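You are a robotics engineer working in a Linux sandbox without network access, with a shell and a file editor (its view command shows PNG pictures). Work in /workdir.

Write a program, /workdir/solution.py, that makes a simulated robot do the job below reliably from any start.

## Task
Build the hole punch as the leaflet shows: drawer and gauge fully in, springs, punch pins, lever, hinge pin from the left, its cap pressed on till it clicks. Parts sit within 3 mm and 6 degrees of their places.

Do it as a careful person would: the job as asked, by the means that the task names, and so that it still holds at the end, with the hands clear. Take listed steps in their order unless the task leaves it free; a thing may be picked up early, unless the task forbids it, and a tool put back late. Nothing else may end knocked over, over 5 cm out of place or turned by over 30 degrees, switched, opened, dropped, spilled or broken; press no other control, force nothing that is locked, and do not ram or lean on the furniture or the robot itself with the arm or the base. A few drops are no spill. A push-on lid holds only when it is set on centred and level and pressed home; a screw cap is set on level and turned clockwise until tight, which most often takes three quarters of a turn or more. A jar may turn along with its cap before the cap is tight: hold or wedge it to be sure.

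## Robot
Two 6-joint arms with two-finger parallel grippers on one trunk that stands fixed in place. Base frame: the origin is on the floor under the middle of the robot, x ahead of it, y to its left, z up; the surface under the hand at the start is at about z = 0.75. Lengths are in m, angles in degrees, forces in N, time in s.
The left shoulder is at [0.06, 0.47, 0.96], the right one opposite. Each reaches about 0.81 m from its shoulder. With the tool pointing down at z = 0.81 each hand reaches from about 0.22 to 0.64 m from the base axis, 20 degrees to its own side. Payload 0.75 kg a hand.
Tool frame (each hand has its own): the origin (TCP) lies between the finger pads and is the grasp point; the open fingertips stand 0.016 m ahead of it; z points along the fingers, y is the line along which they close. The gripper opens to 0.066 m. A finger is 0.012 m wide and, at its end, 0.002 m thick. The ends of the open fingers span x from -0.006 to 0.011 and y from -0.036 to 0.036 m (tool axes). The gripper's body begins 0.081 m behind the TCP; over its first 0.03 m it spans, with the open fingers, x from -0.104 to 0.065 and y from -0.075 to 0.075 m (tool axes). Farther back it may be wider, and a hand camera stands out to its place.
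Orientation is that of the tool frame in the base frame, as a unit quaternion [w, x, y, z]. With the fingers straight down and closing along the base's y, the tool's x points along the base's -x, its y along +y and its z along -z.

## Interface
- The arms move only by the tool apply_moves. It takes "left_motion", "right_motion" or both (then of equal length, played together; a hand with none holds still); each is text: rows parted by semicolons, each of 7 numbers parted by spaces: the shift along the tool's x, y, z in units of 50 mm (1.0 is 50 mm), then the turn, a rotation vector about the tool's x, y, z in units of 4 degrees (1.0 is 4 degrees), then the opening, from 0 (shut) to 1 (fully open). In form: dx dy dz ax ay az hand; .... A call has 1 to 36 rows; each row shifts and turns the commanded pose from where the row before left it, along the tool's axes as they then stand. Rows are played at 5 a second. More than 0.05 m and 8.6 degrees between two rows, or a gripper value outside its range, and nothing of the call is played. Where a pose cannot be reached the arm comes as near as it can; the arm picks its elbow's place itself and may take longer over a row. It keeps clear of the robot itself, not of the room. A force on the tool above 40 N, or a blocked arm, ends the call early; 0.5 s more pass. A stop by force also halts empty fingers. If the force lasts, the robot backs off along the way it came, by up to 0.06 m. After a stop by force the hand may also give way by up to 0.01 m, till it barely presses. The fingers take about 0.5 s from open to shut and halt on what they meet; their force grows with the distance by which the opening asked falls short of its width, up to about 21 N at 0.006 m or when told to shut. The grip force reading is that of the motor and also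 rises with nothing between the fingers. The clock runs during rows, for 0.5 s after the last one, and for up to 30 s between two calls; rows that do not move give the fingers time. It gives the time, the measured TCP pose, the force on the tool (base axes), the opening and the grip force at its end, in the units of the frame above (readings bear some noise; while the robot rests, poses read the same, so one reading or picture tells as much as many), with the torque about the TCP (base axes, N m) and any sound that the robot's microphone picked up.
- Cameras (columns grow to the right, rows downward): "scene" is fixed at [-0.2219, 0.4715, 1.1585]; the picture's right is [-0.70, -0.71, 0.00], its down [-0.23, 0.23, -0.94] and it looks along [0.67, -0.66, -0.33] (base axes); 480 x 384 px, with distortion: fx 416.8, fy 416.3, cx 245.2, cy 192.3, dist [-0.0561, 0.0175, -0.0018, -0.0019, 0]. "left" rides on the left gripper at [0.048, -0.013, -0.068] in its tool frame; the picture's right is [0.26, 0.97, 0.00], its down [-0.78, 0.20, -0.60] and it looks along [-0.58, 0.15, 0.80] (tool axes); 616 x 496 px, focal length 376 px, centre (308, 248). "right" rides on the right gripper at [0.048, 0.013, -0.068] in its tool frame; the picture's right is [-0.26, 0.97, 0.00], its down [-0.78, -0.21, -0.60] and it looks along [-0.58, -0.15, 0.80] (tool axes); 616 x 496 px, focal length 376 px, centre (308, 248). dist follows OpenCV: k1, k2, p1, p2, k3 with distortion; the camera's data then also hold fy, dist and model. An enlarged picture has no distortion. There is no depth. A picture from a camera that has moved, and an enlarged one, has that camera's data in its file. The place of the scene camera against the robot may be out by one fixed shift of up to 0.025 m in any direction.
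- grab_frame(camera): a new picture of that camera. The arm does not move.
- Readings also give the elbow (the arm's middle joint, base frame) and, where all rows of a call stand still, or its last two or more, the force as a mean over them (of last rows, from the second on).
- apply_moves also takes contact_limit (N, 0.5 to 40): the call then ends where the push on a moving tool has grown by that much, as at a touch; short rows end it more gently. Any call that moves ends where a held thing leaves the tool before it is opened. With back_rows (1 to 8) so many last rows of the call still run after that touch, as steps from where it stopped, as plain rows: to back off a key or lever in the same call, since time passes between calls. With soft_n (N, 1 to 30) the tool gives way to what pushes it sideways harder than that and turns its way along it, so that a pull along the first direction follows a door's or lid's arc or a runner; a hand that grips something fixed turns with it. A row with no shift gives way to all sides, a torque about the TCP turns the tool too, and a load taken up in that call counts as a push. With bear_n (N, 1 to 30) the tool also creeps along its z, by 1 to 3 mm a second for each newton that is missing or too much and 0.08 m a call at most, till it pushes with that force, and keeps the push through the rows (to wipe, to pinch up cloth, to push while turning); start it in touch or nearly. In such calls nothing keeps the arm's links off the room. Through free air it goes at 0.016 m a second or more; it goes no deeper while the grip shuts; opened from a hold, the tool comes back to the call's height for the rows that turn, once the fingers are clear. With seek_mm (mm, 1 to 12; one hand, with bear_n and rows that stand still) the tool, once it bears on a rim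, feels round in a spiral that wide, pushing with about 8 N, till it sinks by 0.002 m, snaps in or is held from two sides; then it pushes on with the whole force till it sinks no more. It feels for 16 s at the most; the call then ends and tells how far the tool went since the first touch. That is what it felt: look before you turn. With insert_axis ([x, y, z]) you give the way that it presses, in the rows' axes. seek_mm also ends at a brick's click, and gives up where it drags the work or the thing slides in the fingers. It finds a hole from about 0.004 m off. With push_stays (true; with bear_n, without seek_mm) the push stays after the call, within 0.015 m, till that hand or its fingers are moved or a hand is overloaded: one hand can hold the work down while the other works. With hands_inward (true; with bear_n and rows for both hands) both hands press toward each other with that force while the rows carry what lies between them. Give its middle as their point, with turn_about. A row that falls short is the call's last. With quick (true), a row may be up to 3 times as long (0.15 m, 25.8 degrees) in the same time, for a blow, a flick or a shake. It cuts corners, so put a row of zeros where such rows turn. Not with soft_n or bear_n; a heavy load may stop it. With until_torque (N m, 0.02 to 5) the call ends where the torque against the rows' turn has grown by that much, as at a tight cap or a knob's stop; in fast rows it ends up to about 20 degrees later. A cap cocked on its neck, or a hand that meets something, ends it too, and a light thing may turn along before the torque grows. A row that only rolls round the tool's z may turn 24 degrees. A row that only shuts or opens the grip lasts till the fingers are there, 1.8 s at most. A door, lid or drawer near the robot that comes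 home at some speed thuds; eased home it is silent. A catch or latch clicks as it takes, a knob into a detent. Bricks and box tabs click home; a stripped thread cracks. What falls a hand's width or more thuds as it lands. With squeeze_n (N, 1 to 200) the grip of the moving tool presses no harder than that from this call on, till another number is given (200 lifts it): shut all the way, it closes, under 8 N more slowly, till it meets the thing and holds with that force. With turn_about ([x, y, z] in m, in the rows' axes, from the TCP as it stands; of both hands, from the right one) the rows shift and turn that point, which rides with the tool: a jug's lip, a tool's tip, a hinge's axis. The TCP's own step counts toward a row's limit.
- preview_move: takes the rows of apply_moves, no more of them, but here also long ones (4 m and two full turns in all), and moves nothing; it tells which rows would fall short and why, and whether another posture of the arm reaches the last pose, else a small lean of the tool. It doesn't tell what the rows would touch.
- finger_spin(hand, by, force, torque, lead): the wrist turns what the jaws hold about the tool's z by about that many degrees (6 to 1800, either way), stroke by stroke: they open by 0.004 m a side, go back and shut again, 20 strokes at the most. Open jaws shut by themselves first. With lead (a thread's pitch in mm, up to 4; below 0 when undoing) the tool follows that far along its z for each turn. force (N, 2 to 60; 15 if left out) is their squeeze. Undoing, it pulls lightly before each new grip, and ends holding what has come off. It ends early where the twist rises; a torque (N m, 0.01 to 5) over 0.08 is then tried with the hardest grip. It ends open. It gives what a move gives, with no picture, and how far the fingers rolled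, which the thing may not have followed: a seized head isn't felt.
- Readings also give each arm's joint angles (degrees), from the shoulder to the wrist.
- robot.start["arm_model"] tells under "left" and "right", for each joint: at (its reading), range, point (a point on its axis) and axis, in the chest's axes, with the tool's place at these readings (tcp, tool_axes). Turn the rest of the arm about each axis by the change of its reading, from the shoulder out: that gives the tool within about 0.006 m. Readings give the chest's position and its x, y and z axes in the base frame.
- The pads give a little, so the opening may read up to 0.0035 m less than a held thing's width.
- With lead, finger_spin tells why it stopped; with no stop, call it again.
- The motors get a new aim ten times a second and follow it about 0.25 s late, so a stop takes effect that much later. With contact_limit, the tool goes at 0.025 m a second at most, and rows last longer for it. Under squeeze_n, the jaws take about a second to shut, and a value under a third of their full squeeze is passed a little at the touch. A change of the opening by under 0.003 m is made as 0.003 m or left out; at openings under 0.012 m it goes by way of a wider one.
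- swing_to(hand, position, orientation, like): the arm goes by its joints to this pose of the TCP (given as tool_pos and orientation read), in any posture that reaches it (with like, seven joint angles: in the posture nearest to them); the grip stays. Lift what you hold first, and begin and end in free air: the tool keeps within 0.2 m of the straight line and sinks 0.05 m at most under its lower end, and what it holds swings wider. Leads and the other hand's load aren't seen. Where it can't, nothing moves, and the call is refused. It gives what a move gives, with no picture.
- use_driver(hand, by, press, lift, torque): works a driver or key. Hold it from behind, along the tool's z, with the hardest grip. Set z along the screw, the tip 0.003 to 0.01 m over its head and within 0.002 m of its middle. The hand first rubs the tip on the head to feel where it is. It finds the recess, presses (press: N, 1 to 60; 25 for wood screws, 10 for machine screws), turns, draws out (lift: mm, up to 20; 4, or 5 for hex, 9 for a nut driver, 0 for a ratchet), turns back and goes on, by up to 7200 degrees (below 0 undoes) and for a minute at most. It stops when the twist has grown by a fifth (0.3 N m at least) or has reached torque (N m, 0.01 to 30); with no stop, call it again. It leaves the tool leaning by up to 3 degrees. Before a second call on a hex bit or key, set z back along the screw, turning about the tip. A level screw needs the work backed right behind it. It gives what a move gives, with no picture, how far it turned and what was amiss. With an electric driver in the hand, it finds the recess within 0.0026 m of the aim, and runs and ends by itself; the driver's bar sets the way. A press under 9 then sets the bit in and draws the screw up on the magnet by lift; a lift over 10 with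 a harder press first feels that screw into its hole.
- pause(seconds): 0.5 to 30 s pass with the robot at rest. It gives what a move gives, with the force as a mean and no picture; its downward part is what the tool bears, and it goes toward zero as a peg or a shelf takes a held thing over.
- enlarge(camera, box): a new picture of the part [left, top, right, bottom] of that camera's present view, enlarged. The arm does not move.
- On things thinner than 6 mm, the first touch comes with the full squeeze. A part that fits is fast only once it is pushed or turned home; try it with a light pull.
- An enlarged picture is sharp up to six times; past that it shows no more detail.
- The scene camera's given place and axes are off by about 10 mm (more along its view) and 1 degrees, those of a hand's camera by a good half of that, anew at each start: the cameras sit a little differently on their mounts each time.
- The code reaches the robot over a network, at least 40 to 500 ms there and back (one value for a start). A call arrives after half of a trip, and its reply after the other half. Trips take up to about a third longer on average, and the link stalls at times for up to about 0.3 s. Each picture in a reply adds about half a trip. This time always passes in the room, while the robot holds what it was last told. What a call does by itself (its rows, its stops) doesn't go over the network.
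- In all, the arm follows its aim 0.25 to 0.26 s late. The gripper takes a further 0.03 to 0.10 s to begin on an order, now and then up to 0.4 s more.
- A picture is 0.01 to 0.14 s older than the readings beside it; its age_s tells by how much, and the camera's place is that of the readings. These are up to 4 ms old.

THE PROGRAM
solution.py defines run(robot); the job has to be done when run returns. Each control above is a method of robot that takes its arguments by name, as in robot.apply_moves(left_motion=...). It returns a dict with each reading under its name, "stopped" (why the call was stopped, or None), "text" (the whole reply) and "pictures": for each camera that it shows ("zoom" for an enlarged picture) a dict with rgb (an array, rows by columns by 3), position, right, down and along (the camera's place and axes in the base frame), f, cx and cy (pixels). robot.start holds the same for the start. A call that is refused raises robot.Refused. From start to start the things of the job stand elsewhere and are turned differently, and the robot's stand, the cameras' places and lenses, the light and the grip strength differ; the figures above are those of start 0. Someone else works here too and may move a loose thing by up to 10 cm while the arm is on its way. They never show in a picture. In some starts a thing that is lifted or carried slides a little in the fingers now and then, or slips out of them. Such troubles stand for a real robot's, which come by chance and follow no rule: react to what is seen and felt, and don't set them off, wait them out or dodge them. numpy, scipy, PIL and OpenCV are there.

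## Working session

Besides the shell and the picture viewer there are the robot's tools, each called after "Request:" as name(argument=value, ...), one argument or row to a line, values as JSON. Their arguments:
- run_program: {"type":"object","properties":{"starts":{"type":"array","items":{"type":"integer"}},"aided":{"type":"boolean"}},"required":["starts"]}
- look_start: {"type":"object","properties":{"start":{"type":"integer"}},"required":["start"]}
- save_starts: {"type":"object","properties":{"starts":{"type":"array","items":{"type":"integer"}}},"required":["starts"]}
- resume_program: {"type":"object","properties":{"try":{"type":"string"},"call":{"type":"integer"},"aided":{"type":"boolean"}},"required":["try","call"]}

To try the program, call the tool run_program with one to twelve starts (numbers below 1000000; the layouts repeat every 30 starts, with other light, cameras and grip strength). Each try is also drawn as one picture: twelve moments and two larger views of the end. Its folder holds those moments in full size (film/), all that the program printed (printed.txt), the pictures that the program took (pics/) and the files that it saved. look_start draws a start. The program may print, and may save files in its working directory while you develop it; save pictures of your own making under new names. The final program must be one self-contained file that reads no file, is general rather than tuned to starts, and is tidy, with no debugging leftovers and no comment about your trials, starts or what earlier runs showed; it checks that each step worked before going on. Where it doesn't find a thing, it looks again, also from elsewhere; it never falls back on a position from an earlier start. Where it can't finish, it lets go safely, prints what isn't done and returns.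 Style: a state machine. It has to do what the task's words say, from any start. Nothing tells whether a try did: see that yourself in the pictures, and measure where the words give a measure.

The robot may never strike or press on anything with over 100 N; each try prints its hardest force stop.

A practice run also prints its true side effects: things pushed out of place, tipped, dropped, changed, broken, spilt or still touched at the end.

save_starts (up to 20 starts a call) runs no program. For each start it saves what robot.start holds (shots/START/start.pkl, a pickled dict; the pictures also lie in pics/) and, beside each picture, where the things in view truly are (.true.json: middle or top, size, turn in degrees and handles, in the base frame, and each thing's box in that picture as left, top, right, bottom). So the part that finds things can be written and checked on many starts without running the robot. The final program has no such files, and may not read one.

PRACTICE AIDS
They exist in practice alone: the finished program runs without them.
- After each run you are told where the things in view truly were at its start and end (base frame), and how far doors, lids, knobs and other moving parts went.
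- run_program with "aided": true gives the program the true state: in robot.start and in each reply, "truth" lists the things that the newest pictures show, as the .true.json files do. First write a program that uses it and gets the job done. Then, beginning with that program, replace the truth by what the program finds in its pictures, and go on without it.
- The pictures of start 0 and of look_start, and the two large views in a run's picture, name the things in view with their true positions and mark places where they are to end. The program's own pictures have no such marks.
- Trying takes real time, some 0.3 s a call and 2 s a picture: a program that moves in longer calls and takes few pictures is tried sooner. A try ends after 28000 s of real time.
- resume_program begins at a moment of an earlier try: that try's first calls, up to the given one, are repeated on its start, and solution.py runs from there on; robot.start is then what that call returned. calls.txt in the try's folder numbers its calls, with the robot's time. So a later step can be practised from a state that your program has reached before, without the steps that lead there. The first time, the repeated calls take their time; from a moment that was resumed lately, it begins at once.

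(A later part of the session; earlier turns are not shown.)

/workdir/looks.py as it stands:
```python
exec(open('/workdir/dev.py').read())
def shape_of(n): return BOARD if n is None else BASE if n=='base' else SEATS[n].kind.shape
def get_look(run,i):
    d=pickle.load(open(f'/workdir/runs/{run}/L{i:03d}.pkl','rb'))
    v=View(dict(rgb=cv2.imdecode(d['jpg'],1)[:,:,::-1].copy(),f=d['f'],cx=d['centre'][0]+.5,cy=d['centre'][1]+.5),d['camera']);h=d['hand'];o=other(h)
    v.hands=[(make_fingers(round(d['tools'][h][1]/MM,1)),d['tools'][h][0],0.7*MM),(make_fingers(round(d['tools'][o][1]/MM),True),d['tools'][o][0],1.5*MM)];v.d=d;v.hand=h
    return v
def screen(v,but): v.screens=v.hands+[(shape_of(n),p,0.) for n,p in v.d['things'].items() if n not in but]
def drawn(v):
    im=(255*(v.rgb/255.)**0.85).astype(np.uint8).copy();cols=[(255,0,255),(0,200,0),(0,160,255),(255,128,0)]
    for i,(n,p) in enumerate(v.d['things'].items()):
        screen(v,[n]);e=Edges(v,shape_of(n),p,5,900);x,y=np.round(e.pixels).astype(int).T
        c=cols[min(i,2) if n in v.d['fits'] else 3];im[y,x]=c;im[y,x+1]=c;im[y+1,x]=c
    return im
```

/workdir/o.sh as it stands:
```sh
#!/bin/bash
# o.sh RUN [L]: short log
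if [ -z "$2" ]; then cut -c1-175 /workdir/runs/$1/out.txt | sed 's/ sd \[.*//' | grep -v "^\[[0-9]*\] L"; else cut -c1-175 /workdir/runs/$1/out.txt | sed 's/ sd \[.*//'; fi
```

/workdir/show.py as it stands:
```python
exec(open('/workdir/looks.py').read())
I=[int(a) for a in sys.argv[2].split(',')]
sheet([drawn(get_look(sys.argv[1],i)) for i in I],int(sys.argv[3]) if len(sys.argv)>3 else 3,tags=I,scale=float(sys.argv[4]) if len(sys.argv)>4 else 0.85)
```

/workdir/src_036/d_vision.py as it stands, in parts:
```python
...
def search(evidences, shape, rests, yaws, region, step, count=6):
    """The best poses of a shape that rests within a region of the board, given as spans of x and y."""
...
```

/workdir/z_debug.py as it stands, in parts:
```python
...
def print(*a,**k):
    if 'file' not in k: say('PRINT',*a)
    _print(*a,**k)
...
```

```bash
cd /workdir; ./o.sh 038_start65 L | awk -F'[][]' '($2>=512 && $2<=585)||($2>=700)' | cut -c1-200
```

```text
[512] L238 left z1.7 board:0.96/23(0.1,0.0d) hinge pin:0.84/225(0.6,0.4d)
[512] picked hinge pin left 20 gap 10.9 slip [ 0.16 -0.08 -0.56 -0.16 -0.29 -0.4 ]
[512] ==== S58 insert hinge pin ('left', 20) cpu 439 t 1378.3
[515] L239 left z1.0 board:0.92/384(0.7,0.1d) base:0.81/76(0.2,0.1d)
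[516] watch right True [-199.02   93.31  193.75]
[517] L240 right z1.0 board:0.78/478(0.2,0.1d) base:0.77/308(0.1,0.0d)
[519] L241 right z1.0 board:0.79/464(0.1,0.0d) base:0.77/305(0.1,0.0d) hinge pin:0.54/83(1.5,1.2d)
[520] L242 right z5.0 board:0.85/231(0.1,0.0d) base:0.84/353(0.1,0.0d) hinge pin:0.80/162(3.8,1.4d)
[521] L243 left z1.0 board:0.90/354(0.4,0.1d) base:0.82/77(0.2,0.0d) hinge pin:0.81/133(5.1,0.6d)
[521]    F l look short 136.4 aside [ 1.7 -0.3] rot [-0.4 -0.1 -0.1] F [ 0.9 -0.6 -1.3] base [ 0.28 -0.72] 0.4
[522]    F l slide 129.5 short 131.2 aside [-0.4 -1.9] rot [ 0.2  0.4 -0.1] F [-5.1  5.4 -1. ]
[523] L244 right z5.0 board:0.86/253(0.1,0.0d) base:0.83/358(0.3,0.0d) hinge pin:0.74/160(0.7,0.1d)
[524] L245 left z1.0 board:0.92/346(0.3,0.1d) base:0.85/86(0.4,0.0d) hinge pin:0.82/133(0.1,0.3d)
[524]    F l look short 130.9 aside [-0.1 -2.1] rot [ 0.   0.5 -0.2] F [-5.1  5.4 -1. ] base [ 0.43 -0.7 ] 0.5
[525]    F l slide 129.5 short 127.6 aside [1.6 3.4] rot [-0.4 -0.2  0.3] F [ 3.6 -5.5 -0.1]
[526] L246 right z5.0 board:0.87/243(0.1,0.0d) base:0.86/289(0.2,0.0d) hinge pin:0.76/160(0.3,0.2d)
[527] L247 left z1.0 board:0.92/362(0.2,0.0d) base:0.84/87(0.3,0.0d) hinge pin:0.84/133(0.0,0.2d)
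[527]    F l look short 127.6 aside [1.8 3.2] rot [-0.5 -0.1  0.3] F [ 3.6 -5.5 -0.1] base [ 0.53 -0.79] 0.5
[528]    F l slide 129.5 short 129.4 aside [-1.   0.7] rot [0.1 0.2 0.1] F [-3.7  3.6 -0.5]
[529] L248 right z5.0 board:0.88/246(0.1,0.0d) base:0.85/327(0.2,0.0d) hinge pin:0.74/161(0.2,0.1d)
[530] L249 left z1.0 board:0.92/349(0.2,0.0d) base:0.85/88(0.3,0.0d) hinge pin:0.83/134(0.0,0.1d)
[530]    F l look short 129.2 aside [-0.9  0.8] rot [0.  0.3 0.1] F [-3.7  3.6 -0.5] base [ 0.56 -0.83] 0.5
[531]    F l peck 120.0 short 124.1 aside [ 1.9 -3.7] rot [ 0.3  0.5 -0.2] F [-7.9 11.6  0.7]
[532]    F l peck 120.0 short 121.7 aside [-0.1 -0.9] rot [ 0.   0.4 -0.2] F [-7.   8.8  1.3]
[533] L250 right z5.0 board:0.88/224(0.1,0.0d) base:0.85/302(0.3,0.0d) hinge pin:0.78/151(1.2,0.0d)
[534] L251 left z1.0 board:0.91/356(0.6,0.2d) base:0.83/96(0.0,0.0d) hinge pin:0.84/130(0.0,0.1d)
[534]    F l look short 121.6 aside [-0.2 -1.2] rot [ 0.   0.3 -0.3] F [-7.   8.8  1.3] base [ 0.71 -0.82] 0.5
[535]    F l peck 115.5 short 123.1 aside [ 2.9 -6.3] rot [ 0.3  0.9 -0.2] F [-8.6 13.9  0.4]
[536]    F l peck 115.5 short 122.7 aside [ 2.5 -4.7] rot [ 0.3  1.2 -0.4] F [-8.6 14.   0.2]
[537]    F l peck 115.5 short 122.2 aside [-0.  -2.4] rot [ 0.2  0.8 -0.1] F [-9.6 14.   0.4]
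[538]    F l peck 115.5 short 116.5 aside [-1.7  2.3] rot [ 0.   0.3 -0.2] F [-7.2  9.7  0.9]
[539] L252 right z5.0 board:0.89/210(0.1,0.1d) base:0.80/266(1.0,0.6d) hinge pin:0.50/146(3.4,0.1d)
[540] L253 left z1.0 board:0.91/362(0.4,0.0d) base:0.78/112(0.2,0.0d) hinge pin:0.68/115(3.4,0.2d)
[540]    F l look short 114.3 aside [-1.4 -1.2] rot [-0.2  0.2 -1.1] F [-7.2  9.7  0.9] base [ 1.3  -1.58] -0.1
[541]    F l slide 96.2 short 98.5 aside [ 2.  -2.1] rot [-0.2  0.4 -0.4] F [ 2.  -0.9 -1.4]
[542] L254 right z5.0 board:0.89/177(0.1,0.0d) base:0.79/295(0.2,0.2d) hinge pin:0.78/191(9.1,4.1d)
[543] L255 left z1.0 board:0.86/405(0.3,0.0d) base:0.80/109(0.4,0.0d) hinge pin:0.80/132(5.2,1.7d)
[543]    F l look short 98.6 aside [0.1 1.4] rot [-0.7 -0.6  0.3] F [ 2.  -0.9 -1.4] base [ 1.56 -1.68] -0.2
[544]    F l slide 71.2 short 74.2 aside [ 0.2 -0.9] rot [-0.1  0.3 -0.1] F [-5.6  8.3 -0.9]
[545] L256 right z5.0 board:0.88/186(0.1,0.0d) base:0.80/282(0.2,0.0d) hinge pin:0.82/252(10.0,6.1d)
[546] L257 left z1.0 board:0.90/430(0.3,0.1d) base:0.82/157(0.3,0.0d) hinge pin:0.85/150(3.7,0.9d)
[546]    F l look short 69.1 aside [0.8 7.7] rot [-0.2 -4.9  0. ] F [-5.6  8.3 -0.9] base [ 1.68 -1.73] -0.2
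[547]    F l slide 46.2 short 49.2 aside [ 2.  -0.6] rot [-0.2  0.3 -0.3] F [-0.3  1.4 -0.1]
[548] L258 right z5.0 board:0.89/195(0.1,0.0d) base:0.81/281(0.4,0.0d) hinge pin:0.59/196(6.6,4.6d)
[549] L259 left z1.0 board:0.89/454(0.3,0.0d) base:0.78/207(0.2,0.1d) hinge pin:0.73/131(3.4,0.3d)
[549]    F l look short 51.4 aside [2.9 9.3] rot [-0.  -3.9 -0.7] F [-0.3  1.4 -0.1] base [ 1.63 -1.74] -0.2
[551]    F l slide 21.5 short 23.5 aside [4.3 2.1] rot [-0.2 -0.1 -0.7] F [ 1.1 -1.2 -0.4]
[552] L260 right z5.0 board:0.88/192(0.1,0.0d) base:0.75/249(0.5,0.0d) hinge pin:0.12/153!(0.0,0.0d)
[553] L261 left z1.0 board:0.91/487(0.4,0.1d) base:0.74/292(0.2,0.1d) hinge pin:0.87/151(11.2,5.3d)
[553]    F l look short 21.0 aside [ 3.4 13.6] rot [ 1.  -6.5 -0.5] F [ 1.1 -1.2 -0.4] base [ 1.59 -1.62] -0.3
[554]    F l slide 21.5 short 35.6 aside [-6.3 -5.1] rot [ 0.3  0.4 -0.4] F [-5.3  7.7 -1. ]
[555] L262 right z5.0 board:0.97/61(0.0,0.0d) base:0.81/393(0.5,0.1d) hinge pin:0.29/181!(0.0,0.0d)
[556] L263 left z1.0 board:0.90/445(0.3,0.1d) base:0.73/177(0.2,0.0d) hinge pin:0.59/158(24.9,17.5d)
[556]    F l look short 29.3 aside [0.8 8.3] rot [ 1.3 -5.4 -2.1] F [-5.3  7.7 -1. ] base [ 1.28 -1.56] -0.0
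[557]    F l slide 21.5 short 43.6 aside [-11.7  -8.9] rot [ 0.3  0.5 -0.2] F [-0.3  2.  -2.7]
[558] L264 right z5.0 board:0.88/165(0.1,0.0d) base:0.73/490(0.1,0.1d) hinge pin:0.39/165!(0.0,0.0d)
[559] L265 left z1.0 board:0.88/306(0.4,0.1d) base:0.77/135(0.3,0.1d) hinge pin:0.53/102(7.4,3.2d)
[559]    F l look short 49.0 aside [-7.   8.2] rot [ 1.5 -7.1 -1.1] F [-0.3  2.  -2.7] base [ 0.78 -1.64] 0.2
[560]    F l peck 12.0 short 61.0 aside [-25.8 -11.8] rot [-0.1 -0.  -0.2] F [ 4.2 -5.9  0.8]
[561]    F l peck 12.0 short 64.5 aside [-24.7 -12.9] rot [ 0.4  0.4 -0.3] F [-5.3  9.8 -1. ]
[562]    F l peck 12.0 short 64.6 aside [-22.7  -8.5] rot [ 0.3  0.2 -0.4] F [-4.7 10.   0.9]
[563]    F l peck 12.0 short 66.0 aside [-22.9 -16.7] rot [ 0.7  0.6 -0.4] F [ 5.8 -8.1 -0.9]
[564] L266 right z4.6 board:0.89/178(0.2,0.0d) base:0.70/490(0.3,0.3d) hinge pin:0.13/162!(0.0,0.0d)
[565] L267 left z1.0 board:0.93/167(0.3,0.0d) base:0.72/167(0.9,0.2d) hinge pin:0.40/132(0.1,0.2d)
[565]    F l look short 65.1 aside [-15.6   6.4] rot [  2.7 -12.3  -1.2] F [ 5.8 -8.1 -0.9] base [ 0.13 -1.38] 0.3
[566]    F l slide 47.1 short 99.4 aside [-27.5 -18. ] rot [0.3 0.5 0. ] F [  6.2 -12.8  -3.3]
[567] L268 right z4.7 board:0.90/169(0.1,0.0d) base:0.70/490(0.5,0.4d) hinge pin:0.12/162!(0.0,0.0d)
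[568] L269 left z1.0 board:0.88/229(0.5,0.1d) base:0.52/116(0.7,0.0d) hinge pin:0.51/144(24.9,15.9d)
[568]    F l look short 104.4 aside [-14.2   0.6] rot [ 3.1 -9.6 -2.5] F [  6.2 -12.8  -3.3] base [-1.1  -1.02] 0.5
[569]    F l slide 21.5 short 119.7 aside [-42.7 -14.7] rot [-0.2 -0.3  0.1] F [ 2.8 -4.  -2.4]
[570] L270 right z5.0 board:0.84/112(0.2,0.0d) base:0.67/490(0.9,0.6d) hinge pin:0.14/176!(0.0,0.0d)
[571] L271 left z1.0 board:0.84/408(1.8,0.3d) base:0.48/64(0.1,0.0d) hinge pin:0.26/160!(0.0,0.0d)
[571] PRINT Trouble in insert: the hinge pin is not as it should be
[571] ==== S59 recover hinge pin ('left', 20) cpu 451 t 1499.9
[572] TEXT left hand out of reach, approached as far as the arm can: row 6 (row 6: the arm would meet the other arm; short by 0.004 m and 0.0 degrees)
[574] TEXT right hand out of reach, approached as far as the arm can: row 4 (row 4: the arm would meet the other arm; short by 0.031 m and 1.0 degrees)
[574] REFUSED swing_to it found no way there; nothing moved
[577] L272 right z1.0 board:0.90/490(0.5,0.2d) base:0.78/145(1.4,0.2d)
[578] ==== S60 choose hinge pin ('left', 20) cpu 452 t 1521.8
[578] ==== S61 check lever ('left', 20) cpu 452 t 1521.8
[579] watch right True [-97.42 -94.74 186.03]
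[580] L273 right z1.0 board:0.77/303(0.4,0.1d) base:0.68/327(0.3,0.1d) lever:0.62/414(0.3,0.3d)
[581] L274 right z1.6 board:0.83/258(0.1,0.0d) base:0.68/490(0.2,0.1d) lever:0.56/490(0.3,0.2d)
[581] examine lever True [-0.75  0.48  0.56]
[581] check lever choose [-0.75  0.48  0.56] [ 0.1   0.5  -0.33] [-0.15 -0.53  0.04] base [ 1.15 -1.48  0.67] [ 0.1   0.08 -0.29]
[581] ==== S62 choose lever ('left', 20) cpu 453 t 1525.4
[581] ==== S63 insert hinge pin ('left', 20) cpu 453 t 1525.4
[582] PRINT Trouble in insert: there is no free way for the left hand
[582] ==== S64 recover hinge pin ('left', 20) cpu 453 t 1530.9
[584] L275 right z1.0 board:0.87/490(0.3,0.0d) base:0.81/160(0.2,0.1d)
[585] ==== S65 set_down hinge pin ('left', 20) cpu 453 t 1538.5
[701] watch left True [-115.23  -10.35  155.35]
[702] L337 left z1.0 board:0.88/354(0.4,0.1d) base:0.86/96(0.1,0.0d) cap:0.72/44(0.6,0.0d)
[703] L338 left z5.0 board:0.87/221(0.1,0.0d) base:0.71/216(0.1,0.0d) cap:0.89/200(0.2,0.1d)
[703] examine cap True [1.16 1.23 1.35]
[703] check cap press [1.16 1.23 1.35] [-1.17 -0.35 -0.78] [ 7.98 -1.26  0.49] base [ 1.73 -2.57  0.6 ] [ 0.07  0.15 -0.82]
[703] ==== S76 press cap ('right', 20) cpu 470 t 1774.2
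[705] L339 left z1.0 board:0.89/166(0.1,0.1d) base:0.88/103(0.6,0.2d)
[705]    P l look short 11.4 aside [1.4 2.6] rot [-0.1  0.1  0.1] F [ 1.2  0.2 -1.4] base [ 1.75 -2.56] -0.8 play [-0.07 -0.7   0.17 -0.12 -0.01 -0.03]
[707]    P l slide -1.0 short -0.0 aside [-0.5 -1.2] rot [ 0.1  0.3 -0. ] F [-0.7  1.9 -0.9]
[708] L340 left z1.0 board:0.85/150(0.1,0.0d) base:0.83/117(0.2,0.1d)
[708]    P l look short -0.0 aside [-0.9 -0.6] rot [ 0.1  0.2 -0.3] F [-0.7  1.9 -0.9] base [ 1.89 -2.55] -0.9 play [-0.21 -0.6   0.12 -0.12 -0.03 -0.07]
[708] pushed hinge pin left 80 -0.0 base [ 1.89 -2.55  0.6 ] [ 0.07  0.15 -0.91]
[710] L341 right z1.0 board:0.86/173(0.4,0.1d) base:0.72/206(0.3,0.2d)
[710]    P r look short 13.9 aside [1.3 1. ] rot [-0.1  0.3 -0. ] F [ 0.9 -0.1 -0.8] base [ 1.9  -2.47] -1.1 play [-0.19 -0.08 -0.29  0.05  0.    0.03]
[712]    P r slide -1.0 short 1.6 aside [1.7 0.6] rot [ 0.4  0.2 -0.1] F [-0.3 -2.3 -1.4]
[713] L342 right z1.0 board:0.84/155(0.1,0.0d) base:0.74/203(0.5,0.4d)
[713]    P r look short 1.5 aside [2.  0.3] rot [-0.   0.1 -0.2] F [-0.3 -2.3 -1.4] base [ 2.23 -2.5 ] -1.5 play [-0.1   0.04 -0.24  0.06 -0.01  0.02]
[713] pushed cap right 72 1.5 base [ 2.23 -2.5   0.59] [ 0.06  0.15 -1.54]
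[713]    force left 2
[713]    force right 2
[715] L343 left z1.0 board:0.87/152(0.2,0.0d) base:0.80/117(0.5,0.3d)
[715]    P l look short -0.1 aside [-1.3  1.5] rot [ 0.4 -0.1  0.1] F [-4.4  6.7  1. ] base [ 2.05 -2.5 ] -1.3 play [-0.28 -0.02  0.03  0.1  -0.07 -0.09]
[716] L344 right z1.0 board:0.84/151(0.3,0.1d) base:0.75/214(0.4,0.1d)
[716]    P r look short 1.5 aside [1.  0.5] rot [0.3 0.2 0. ] F [ 5.2 -2.3 -5.4] base [ 1.99 -2.59] -1.3 play [-0.09 -0.21 -0.05  0.15 -0.02  0.05]
[716]    force left 4
[716]    force right 4
[718] L345 left z1.0 board:0.88/154(0.1,0.0d) base:0.86/118(0.3,0.1d)
[718]    P l look short -0.4 aside [-0.2  1.6] rot [ 0.3 -0.1  0. ] F [ 0.8  4.7 -0.8] base [ 2.08 -2.47] -1.1 play [-0.42 -0.16  0.15  0.06 -0.06 -0.07]
[719] L346 right z1.0 board:0.86/150(0.1,0.0d) base:0.73/202(0.1,0.1d)
[719]    P r look short 1.1 aside [ 0.6 -1.1] rot [ 0.3 -0.3  0.1] F [-1.4 -3.3  0. ] base [ 2.06 -2.48] -1.2 play [-0.2  -0.31 -0.05  0.12 -0.03  0.04]
[719]    force left 6
[719]    force right 6
[721] L347 left z1.0 board:0.87/154(0.2,0.0d) base:0.85/118(0.2,0.0d)
[721]    P l look short -0.6 aside [-0.1  1.6] rot [ 0.1 -0.1 -0. ] F [-1.1  8.7 -1.2] base [ 1.98 -2.36] -1.2 play [-0.38 -0.08  0.09  0.04 -0.07 -0.07]
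[722] L348 right z1.0 board:0.83/152(0.2,0.0d) base:0.72/199(0.6,0.7d)
[722]    P r look short 0.6 aside [ 2.5 -1.7] rot [ 0.1 -0.5  0. ] F [ 2.6 -7.1 -1.7] base [ 2.18 -2.32] -1.8 play [-0.13  0.12  0.2   0.06 -0.03 -0.06]
[722]    force left 8
[722]    force right 8
[724] L349 left z1.0 board:0.87/153(0.2,0.0d) base:0.84/118(0.3,0.3d)
[724]    P l look short -0.7 aside [-0.2  1.6] rot [-0.1 -0.2 -0.2] F [-5.8 15.4  1.7] base [ 2.12 -2.1 ] -1.6 play [-0.35  0.49  0.1   0.2  -0.09 -0.07]
[725] L350 right z1.0 board:0.82/153(0.2,0.1d) base:0.71/200(0.6,0.3d)
[725]    P r look short 0.4 aside [ 3.7 -1.6] rot [ 0.6 -0.5  0.3] F [ 6.2 -8.6 -6. ] base [ 2.22 -2.18] -1.9 play [-0.39  0.2   0.65  0.1  -0.05 -0.04]
[725]    force left 0
[725]    force right 0
[728] PRINT Trouble in press: the cap has not clicked
[728] ==== S77 recover cap ('right', 20) cpu 472 t 1818.5
[737] L351 left z1.0 board:0.98/352(0.8,0.2d) base:0.79/167(0.5,0.6d)
[739] DEV STOP
[739] PRINT Not done: hinge pin, cap
[739] END cpu 473 t 1860.6
```

```bash
cd /workdir; python3 show.py 038_start65 250,252,254,256,258,260,251,255,257,259,261,263 4 0.6
```

```text
(no output)
```

View /workdir/pics/a.png

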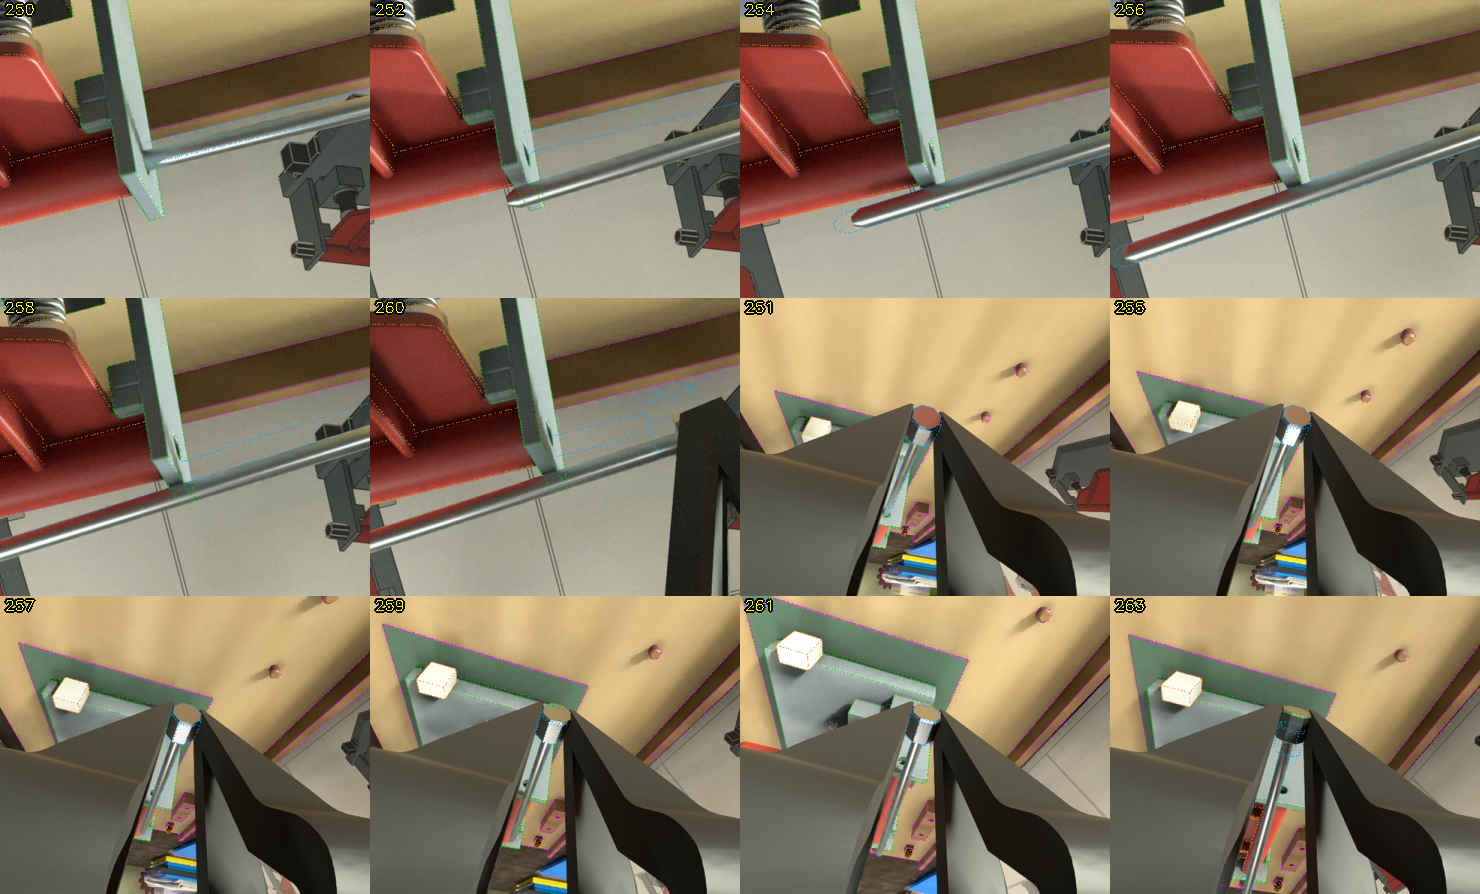

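```bash
cd /workdir; for r in runs/038_* runs/037_start{53,56,32,46}; do r=$(basename $r); echo "== $r"; ./o.sh $r | awk '/==== .* insert hinge/{p=1;next} /====/{p=0} p && /peck|look|Troub/' | awk '{ if($4=="peck") printf "P%s>%s(%s) ", $5,$7, gensub(/.*aside \[([^]]*)\].*/,"\\1","g"); else if($4=="look") printf "L%s(%s) ", $6, gensub(/.*aside \[([^]]*)\].*/,"\\1","g"); else print $0}' 2>/dev/null | tr -s ' '; echo; done
```

```text
== 038_start36
L138.5( 1.1 -3.9) L130.0(-1.4 -1.5) L128.4(-0.3 -0.2) P120.0>124.4( 1.7 -4. ) P120.0>124.3(-1.1 -2.9) P120.0>124.1(-0.6 -0.7) P120.0>124.1( 1.2 -0.3) L124.5(0.3 2.4) L131.3(-1.7 -3.7) L129.8(-1.9 -0.6) L128.2(-0.4 1.4) P120.0>121.0(-0.3 -0.6) L120.7(-0.2 -0.3) P115.5>116.9( 0.1 -0.4) L116.8( 0. -0.4) L98.1( 0.3 -1. ) L75.3(-0. -0.9) L47.1( 0.5 -0.6) L22.2(-0.1 -0.7) P12.0>12.5( 0.2 -0.5) L12.6( 0.1 -0.6) L2.0(-0.2 -0.2) 
== 038_start38
L134.9(-0.5 -4.1) L130.0(-0.2 -0.8) P120.0>121.0(-0.6 -0.4) L120.6(-0.3 -0.2) P115.5>115.0( 0.1 -1.1) L114.6(-0.3 -0.5) L95.4(-0. -0.6) L71.2(-0.4 -0.2) L45.9(-0.4 -0.7) L21.2(-0.6 -1.4) P12.0>12.0(-0.2 -1.4) L11.8(-0.3 -1.1) L1.6(-0.3 -0.6) 
== 038_start39
L136.7(-0.2 0.1) L128.9( 1.9 -1.8) L128.9(-1.1 -0.4) P120.0>124.1( 0.5 -2.4) P120.0>122.1(-1. 0.5) L122.2(-0.6 0.7) P115.5>116.9( 0.2 -1.1) L116.5( 0.1 -0.9) L98.3(0.3 0.4) L74.5(-0.3 -1.1) L49.1(-0.2 -0.8) L23.6(-0.3 -1.2) P12.0>13.2(-0.1 -0.9) L13.0(-0.2 -1.1) L1.2( 0.7 -0.8) 
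== 038_start41

== 038_start48
L136.0( 1.2 -0.7) L129.8( 1.4 -1. ) P120.0>122.5( 0.2 -0.7) P120.0>122.6(-0. -0.8) P120.0>121.1( 0.1 -0.4) L120.6( 0.1 -0.2) P115.5>115.8( 0.2 -0.2) L115.7(-0.1 -0.6) L99.4(-0.1 -0.4) L74.8( 0.1 -0.6) L49.5(-0.2 -0.9) L23.3(-0.1 -0.6) P12.0>14.0(-0.3 -1.6) L13.5(-0.1 -1.2) L2.5( 0.5 -0.8) L1.8(0.5 0. ) 
== 038_start52
L138.3(-0.6 -3.9) L129.0( 4.4 -0.1) L129.1(0.3 0.8) P120.0>120.5( 0.4 -0.6) L119.9( 0.2 -0.4) P115.5>115.9( 0.1 -0.5) L115.5( 0.1 -0. ) L97.1(0.2 0. ) L72.8(-0.3 0.3) L48.8(-0.1 0.1) L22.3( 0.2 -0.4) P12.0>13.0( 0.8 -0.7) L12.6( 0.3 -0.6) L1.7(-0.1 -0.6) 
== 038_start65
L136.4( 1.7 -0.3) L130.9(-0.1 -2.1) L127.6(1.8 3.2) L129.2(-0.9 0.8) P120.0>124.1( 1.9 -3.7) P120.0>121.7(-0.1 -0.9) L121.6(-0.2 -1.2) P115.5>123.1( 2.9 -6.3) P115.5>122.7( 2.5 -4.7) P115.5>122.2(-0. -2.4) P115.5>116.5(-1.7 2.3) L114.3(-1.4 -1.2) L98.6(0.1 1.4) L69.1(0.8 7.7) L51.4(2.9 9.3) L21.0( 3.4 13.6) L29.3(0.8 8.3) L49.0(-7. 8.2) P12.0>61.0(-25.8 -11.8) P12.0>64.5(-24.7 -12.9) P12.0>64.6(-22.7 -8.5) P12.0>66.0(-22.9 -16.7) L65.1(-15.6 6.4) L104.4(-14.2 0.6) [571] PRINT Trouble in insert: the hinge pin is not as it should be
[582] PRINT Trouble in insert: there is no free way for the left hand
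L137.7(-1.9 -1.1) L130.3(-0.8 -3.7) L128.1(-0.7 -0.1) P120.0>121.0( 0.3 -0.3) L120.7( 0. -0.8) P115.5>116.3(-0. -0.9) L116.6(-0. -0.5) L99.3( 0.4 -0.4) L73.9( 0.1 -0.6) L50.0( 0.3 -0.6) L21.5( 0.4 -0.2) P12.0>13.0( 0.2 -0.5) L12.9( 0.2 -0.3) L1.7( 0.3 -0.3) 
== 038_start87
L137.1(0.6 0. ) L127.9( 1. -0.7) P120.0>119.8( 0.2 -1.7) L119.5( 0.3 -0.8) P115.5>117.6( 0.4 -1. ) L117.6( 0.2 -0.7) L99.8(-0. 0.7) L75.9( 0. -0.3) L50.5(-0.1 -0.4) L21.3(-0.2 -0.4) P12.0>11.6(-0.4 -1.3) L11.5(-0.3 -1.2) L0.4( 0.1 -0.8) 
== 037_start53
L135.7(1.3 1.6) L129.7(-0.6 -1. ) P120.0>120.0(-0.4 -1.1) L120.0(-0.4 -1.2) P115.5>115.6(-0.3 -0. ) L115.6(-0.4 0.2) L22.4(-0.5 -0.3) P12.0>13.1(-0.1 -0.8) L13.2(-0.2 -0.6) L3.6( 0.3 -0.7) L1.5(-0.2 -0.7) 
== 037_start56
L136.1(-0.7 -2.2) L129.3(-0.5 -0.3) P120.0>123.7( 1.3 -4.3) P120.0>121.2( 0.5 -1.5) L121.5(0. 1.4) P115.5>116.5( 0.7 -2.4) L116.6( 0.6 -1. ) L24.2( 1.3 -1.2) L21.0( 1.2 -0.2) P12.0>12.8( 0.8 -0.7) L12.9( 0.8 -0.5) L1.4( 0.4 -0.4) 
== 037_start32
L138.4(-1.5 -6.1) L129.1(-1. -0.9) P120.0>120.3(-0.2 -0. ) L120.3(-0.3 -0.5) P115.5>114.8(0.1 0.1) L114.7( 0.2 -0.3) L20.3( 0.1 -0.5) P12.0>12.6( 0.5 -0.6) L12.2( 0.3 -0.9) L1.0(0. 0.1) 
== 037_start46
L136.3(-2.2 -1.6) L130.0( 0.6 -0.5) P120.0>122.6( 0.9 -0.9) P120.0>121.5(-0.5 -0.3) L121.4(-0.5 -0.3) P115.5>117.0( 0.7 -1.8) L116.9( 0.4 -1.4) L22.4(-0. -0.6) P12.0>13.4(-0. -0.9) L13.6(-0.1 -0.7) L3.1( 0.1 -0.2) L1.5( 0.2 -0.2) 
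```

```bash
cd /workdir; cat > g1.py <<'E'
import re,sys,glob
for f in sorted(glob.glob('runs/03[78]_*/out.txt')):
    st=None;s=''
    for l in open(f):
        if '====' in l:
            if s: print(f[5:16],s)
            st=l;s='';continue
        if sys.argv[1] in (st or ''):
            m=re.search(r'([FP]) ([lr]) (peck|look|slide) ([-\d.]+ )?short ([-\d.]+) aside \[ *([-\d.]+) +([-\d.]+) *\]',l)
            if m and m[3]!='slide': s+=f" {m[2] if m[1]=='P' else ''}{'P' if m[3]=='peck' else 'L'}{m[5]}({float(m[6]):.1f},{float(m[7]):.1f})"
            m=re.search(r'force left (\d+)',l)
            if m: s+=f' |{m[1]}'
            if 'heard' in l: s+=' SOUND'
            if 'Trouble' in l: s+=' '+l.split('PRINT')[1].strip()
E
python3 g1.py 'insert hinge'; echo; python3 g1.py ' press '
```

```text
037_start32  L138.4(-1.5,-6.1) L129.1(-1.0,-0.9) P120.3(-0.2,-0.0) L120.3(-0.3,-0.5) P114.8(0.1,0.1) L114.7(0.2,-0.3) L20.3(0.1,-0.5) P12.6(0.5,-0.6) L12.2(0.3,-0.9) L1.0(0.0,0.1)
037_start46  L136.3(-2.2,-1.6) L130.0(0.6,-0.5) P122.6(0.9,-0.9) P121.5(-0.5,-0.3) L121.4(-0.5,-0.3) P117.0(0.7,-1.8) L116.9(0.4,-1.4) L22.4(-0.0,-0.6) P13.4(-0.0,-0.9) L13.6(-0.1,-0.7) L3.1(0.1,-0.2) L1.5(0.2,-0.2)
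037_start53  L135.7(1.3,1.6) L129.7(-0.6,-1.0) P120.0(-0.4,-1.1) L120.0(-0.4,-1.2) P115.6(-0.3,-0.0) L115.6(-0.4,0.2) L22.4(-0.5,-0.3) P13.1(-0.1,-0.8) L13.2(-0.2,-0.6) L3.6(0.3,-0.7) L1.5(-0.2,-0.7)
037_start56  L136.1(-0.7,-2.2) L129.3(-0.5,-0.3) P123.7(1.3,-4.3) P121.2(0.5,-1.5) L121.5(0.0,1.4) P116.5(0.7,-2.4) L116.6(0.6,-1.0) L24.2(1.3,-1.2) L21.0(1.2,-0.2) P12.8(0.8,-0.7) L12.9(0.8,-0.5) L1.4(0.4,-0.4)
037_start57  L138.4(-2.2,-0.7) L130.5(1.1,-0.7) P124.7(0.8,-5.7) P121.6(-0.2,-1.9) L121.7(-6.6,2.2) P114.9(-4.1,-3.6) L114.3(-8.2,2.4) Trouble in insert: the base is not as it should be
038_start36  L138.5(1.1,-3.9) L130.0(-1.4,-1.5) L128.4(-0.3,-0.2) P124.4(1.7,-4.0) P124.3(-1.1,-2.9) P124.1(-0.6,-0.7) P124.1(1.2,-0.3) L124.5(0.3,2.4) L131.3(-1.7,-3.7) L129.8(-1.9,-0.6) L128.2(-0.4,1.4) P121.0(-0.3,-0.6) L120.7(-0.2,-0.3) P116.9(0.1,-0.4) L116.8(0.0,-0.4) L98.1(0.3,-1.0) L75.3(-0.0,-0.9) L47.1(0.5,-0.6) L22.2(-0.1,-0.7) P12.5(0.2,-0.5) L12.6(0.1,-0.6) L2.0(-0.2,-0.2)
038_start38  L134.9(-0.5,-4.1) L130.0(-0.2,-0.8) P121.0(-0.6,-0.4) L120.6(-0.3,-0.2) P115.0(0.1,-1.1) L114.6(-0.3,-0.5) L95.4(-0.0,-0.6) L71.2(-0.4,-0.2) L45.9(-0.4,-0.7) L21.2(-0.6,-1.4) P12.0(-0.2,-1.4) L11.8(-0.3,-1.1) L1.6(-0.3,-0.6)
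038_start39  L136.7(-0.2,0.1) L128.9(1.9,-1.8) L128.9(-1.1,-0.4) P124.1(0.5,-2.4) P122.1(-1.0,0.5) L122.2(-0.6,0.7) P116.9(0.2,-1.1) L116.5(0.1,-0.9) L98.3(0.3,0.4) L74.5(-0.3,-1.1) L49.1(-0.2,-0.8) L23.6(-0.3,-1.2) P13.2(-0.1,-0.9) L13.0(-0.2,-1.1) L1.2(0.7,-0.8)
038_start48  L136.0(1.2,-0.7) L129.8(1.4,-1.0) P122.5(0.2,-0.7) P122.6(-0.0,-0.8) P121.1(0.1,-0.4) L120.6(0.1,-0.2) P115.8(0.2,-0.2) L115.7(-0.1,-0.6) L99.4(-0.1,-0.4) L74.8(0.1,-0.6) L49.5(-0.2,-0.9) L23.3(-0.1,-0.6) P14.0(-0.3,-1.6) L13.5(-0.1,-1.2) L2.5(0.5,-0.8) L1.8(0.5,0.0)
038_start52  L138.3(-0.6,-3.9) L129.0(4.4,-0.1) L129.1(0.3,0.8) P120.5(0.4,-0.6) L119.9(0.2,-0.4) P115.9(0.1,-0.5) L115.5(0.1,-0.0) L97.1(0.2,0.0) L72.8(-0.3,0.3) L48.8(-0.1,0.1) L22.3(0.2,-0.4) P13.0(0.8,-0.7) L12.6(0.3,-0.6) L1.7(-0.1,-0.6)
038_start65  L136.4(1.7,-0.3) L130.9(-0.1,-2.1) L127.6(1.8,3.2) L129.2(-0.9,0.8) P124.1(1.9,-3.7) P121.7(-0.1,-0.9) L121.6(-0.2,-1.2) P123.1(2.9,-6.3) P122.7(2.5,-4.7) P122.2(-0.0,-2.4) P116.5(-1.7,2.3) L114.3(-1.4,-1.2) L98.6(0.1,1.4) L69.1(0.8,7.7) L51.4(2.9,9.3) L21.0(3.4,13.6) L29.3(0.8,8.3) L49.0(-7.0,8.2) P61.0(-25.8,-11.8) P64.5(-24.7,-12.9) P64.6(-22.7,-8.5) P66.0(-22.9,-16.7) L65.1(-15.6,6.4) L104.4(-14.2,0.6) Trouble in insert: the hinge pin is not as it should be
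038_start65  Trouble in insert: there is no free way for the left hand
038_start65  L137.7(-1.9,-1.1) L130.3(-0.8,-3.7) L128.1(-0.7,-0.1) P121.0(0.3,-0.3) L120.7(0.0,-0.8) P116.3(-0.0,-0.9) L116.6(-0.0,-0.5) L99.3(0.4,-0.4) L73.9(0.1,-0.6) L50.0(0.3,-0.6) L21.5(0.4,-0.2) P13.0(0.2,-0.5) L12.9(0.2,-0.3) L1.7(0.3,-0.3)
038_start87  L137.1(0.6,0.0) L127.9(1.0,-0.7) P119.8(0.2,-1.7) L119.5(0.3,-0.8) P117.6(0.4,-1.0) L117.6(0.2,-0.7) L99.8(-0.0,0.7) L75.9(0.0,-0.3) L50.5(-0.1,-0.4) L21.3(-0.2,-0.4) P11.6(-0.4,-1.3) L11.5(-0.3,-1.2) L0.4(0.1,-0.8)

037_start32  lL11.5(0.2,-0.4) lL-0.4(-0.7,0.6) rL14.6(0.6,3.5) rL0.6(1.6,-0.1) |2 lL-0.5(-0.1,0.8) rL0.9(1.8,-1.5) |4 lL-0.7(-0.1,0.8) rL0.8(1.7,-1.6) |6 lL-0.7(-0.1,0.6) rL0.7(1.7,-1.7) |8 lL-0.7(-0.1,1.0) rL0.5(2.1,-1.9) |10 lL-0.6(-0.1,1.4) rL0.5(2.2,-1.9) |12 lL-0.6(-0.1,1.4) rL0.3(2.5,-1.6) |14 SOUND |0
037_start53  lL14.8(-0.2,-1.9) lL-0.3(0.4,-0.5) rL14.5(0.9,1.2) rL1.1(1.5,0.8) |2 lL-0.2(1.2,0.3) rL1.0(0.4,0.7) |4 lL-0.2(0.8,0.4) rL0.8(0.6,-0.3) |6 lL-0.3(1.5,0.8) rL0.7(0.2,-0.6) |8 lL-0.5(1.5,0.6) rL0.6(0.2,-0.7) |10 lL-0.5(1.6,0.8) rL0.5(0.1,-0.7) |12 SOUND |0
037_start56  lL12.5(0.4,-1.7) lL-0.4(0.2,-1.7) rL12.5(0.3,0.9) rL0.8(-0.1,1.0) |2 lL-0.3(0.5,-1.4) rL0.7(-0.4,0.7) |4 lL-0.3(0.7,-0.7) rL0.5(-1.0,0.5) |6 lL-0.6(0.5,-0.6) rL0.3(-0.2,-0.7) |8 lL-0.6(0.5,-0.6) rL0.3(-0.0,-0.8) |10 lL-0.6(0.6,-0.7) rL0.2(-0.0,-0.8) |12 SOUND |0
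038_start36  lL12.1(0.8,0.5) lL-0.3(0.9,-1.7) rL15.9(-0.5,3.0) rL1.1(0.5,0.2) |2 lL-0.1(1.3,-1.1) rL0.9(0.2,-1.4) |4 lL-0.1(1.2,-1.1) rL0.8(0.7,-1.7) |6 lL-0.2(1.3,-1.0) rL0.6(0.5,-1.7) |8 lL-0.2(1.3,-1.4) rL0.3(0.6,-1.8) |10 lL-0.3(1.3,-1.2) rL0.1(0.5,-2.3) |12 SOUND |0
038_start38  lL11.5(2.0,0.0) lL-0.4(0.4,0.1) rL14.1(-1.7,0.7) rL0.8(0.8,0.7) |2 lL-0.6(1.0,1.0) rL0.6(0.4,0.6) |4 lL-0.6(1.1,1.0) rL0.4(0.1,0.6) |6 lL-0.5(1.0,1.1) rL0.4(1.1,0.1) |8 lL-0.6(1.0,1.0) rL0.3(1.1,-0.2) |10 lL-0.5(1.0,1.1) rL0.1(1.3,-0.3) |12 lL-0.5(1.0,1.2) rL0.0(1.3,-0.4) |14 lL-0.5(1.0,1.1) rL-0.0(1.5,-1.1) |16 SOUND |0
038_start39  lL11.3(-1.6,-0.6) lL-0.4(0.2,-1.1) rL16.1(-1.2,2.1) rL0.5(0.2,-1.5) |2 lL-0.5(0.7,-0.4) rL0.6(-0.1,-1.1) |4 lL-0.6(0.7,-0.2) rL0.4(-0.3,-1.7) |6 lL-0.8(0.8,-0.3) rL0.3(-0.4,-2.2) |8 lL-1.0(0.8,-0.1) rL0.2(-0.3,-2.2) |10 lL-0.9(0.8,-0.0) rL-0.0(-0.1,-2.1) |12 SOUND |0
038_start48  lL11.5(0.8,-1.0) lL-0.0(0.6,-0.9) rL14.1(-0.7,1.7) rL0.4(0.6,0.0) |2 lL-0.2(0.6,-0.2) rL0.3(0.7,-0.6) |4 lL-0.3(1.0,0.1) rL0.2(1.2,-0.9) |6 lL-0.4(1.0,0.6) rL0.0(0.9,-0.4) |8 lL-0.4(1.0,0.7) rL-0.1(0.8,-0.5) |10 lL-0.4(1.0,0.6) rL-0.2(1.1,-0.8) |12 lL-0.4(1.0,0.6) rL0.0(1.1,-1.4) |14 SOUND |0
038_start52  lL11.7(0.6,0.8) lL-0.3(1.9,0.3) rL14.1(-0.6,0.6) rL0.9(1.3,1.7) |2 lL-0.3(2.1,0.9) rL0.9(0.8,1.7) |4 lL-0.6(2.4,1.7) rL0.9(0.1,1.0) |6 lL-0.6(2.3,1.8) rL0.8(-0.1,0.9) |8 lL-0.6(2.2,1.8) rL0.8(-0.2,0.4) |10 lL-0.5(2.3,1.8) rL0.6(0.2,0.2) |12 lL-0.6(2.3,1.8) rL0.5(0.5,0.2) |14 lL-0.6(2.2,1.8) rL0.5(0.7,0.2) |16 lL-0.7(2.2,1.8) rL0.2(1.2,-0.1) |18 SOUND |0
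038_start65  lL11.4(1.4,2.6) lL-0.0(-0.9,-0.6) rL13.9(1.3,1.0) rL1.5(2.0,0.3) |2 lL-0.1(-1.3,1.5) rL1.5(1.0,0.5) |4 lL-0.4(-0.2,1.6) rL1.1(0.6,-1.1) |6 lL-0.6(-0.1,1.6) rL0.6(2.5,-1.7) |8 lL-0.7(-0.2,1.6) rL0.4(3.7,-1.6) |0 Trouble in press: the cap has not clicked
038_start87  lL14.6(0.7,-2.0) lL-0.4(0.5,0.6) rL13.8(1.7,1.7) rL1.2(2.5,0.5) |2 lL-0.3(1.5,1.6) rL1.0(1.2,0.4) |4 lL-0.2(1.5,1.9) rL0.8(1.1,-0.4) |6 lL-0.2(1.4,2.0) rL0.4(1.1,-0.9) |8 lL-0.3(0.7,2.0) rL0.1(1.7,-1.1) |10 lL-0.3(0.5,2.0) rL0.4(1.8,-1.2) |12 lL-0.3(0.6,2.0) rL0.1(2.0,-0.8) |14 SOUND |0
```

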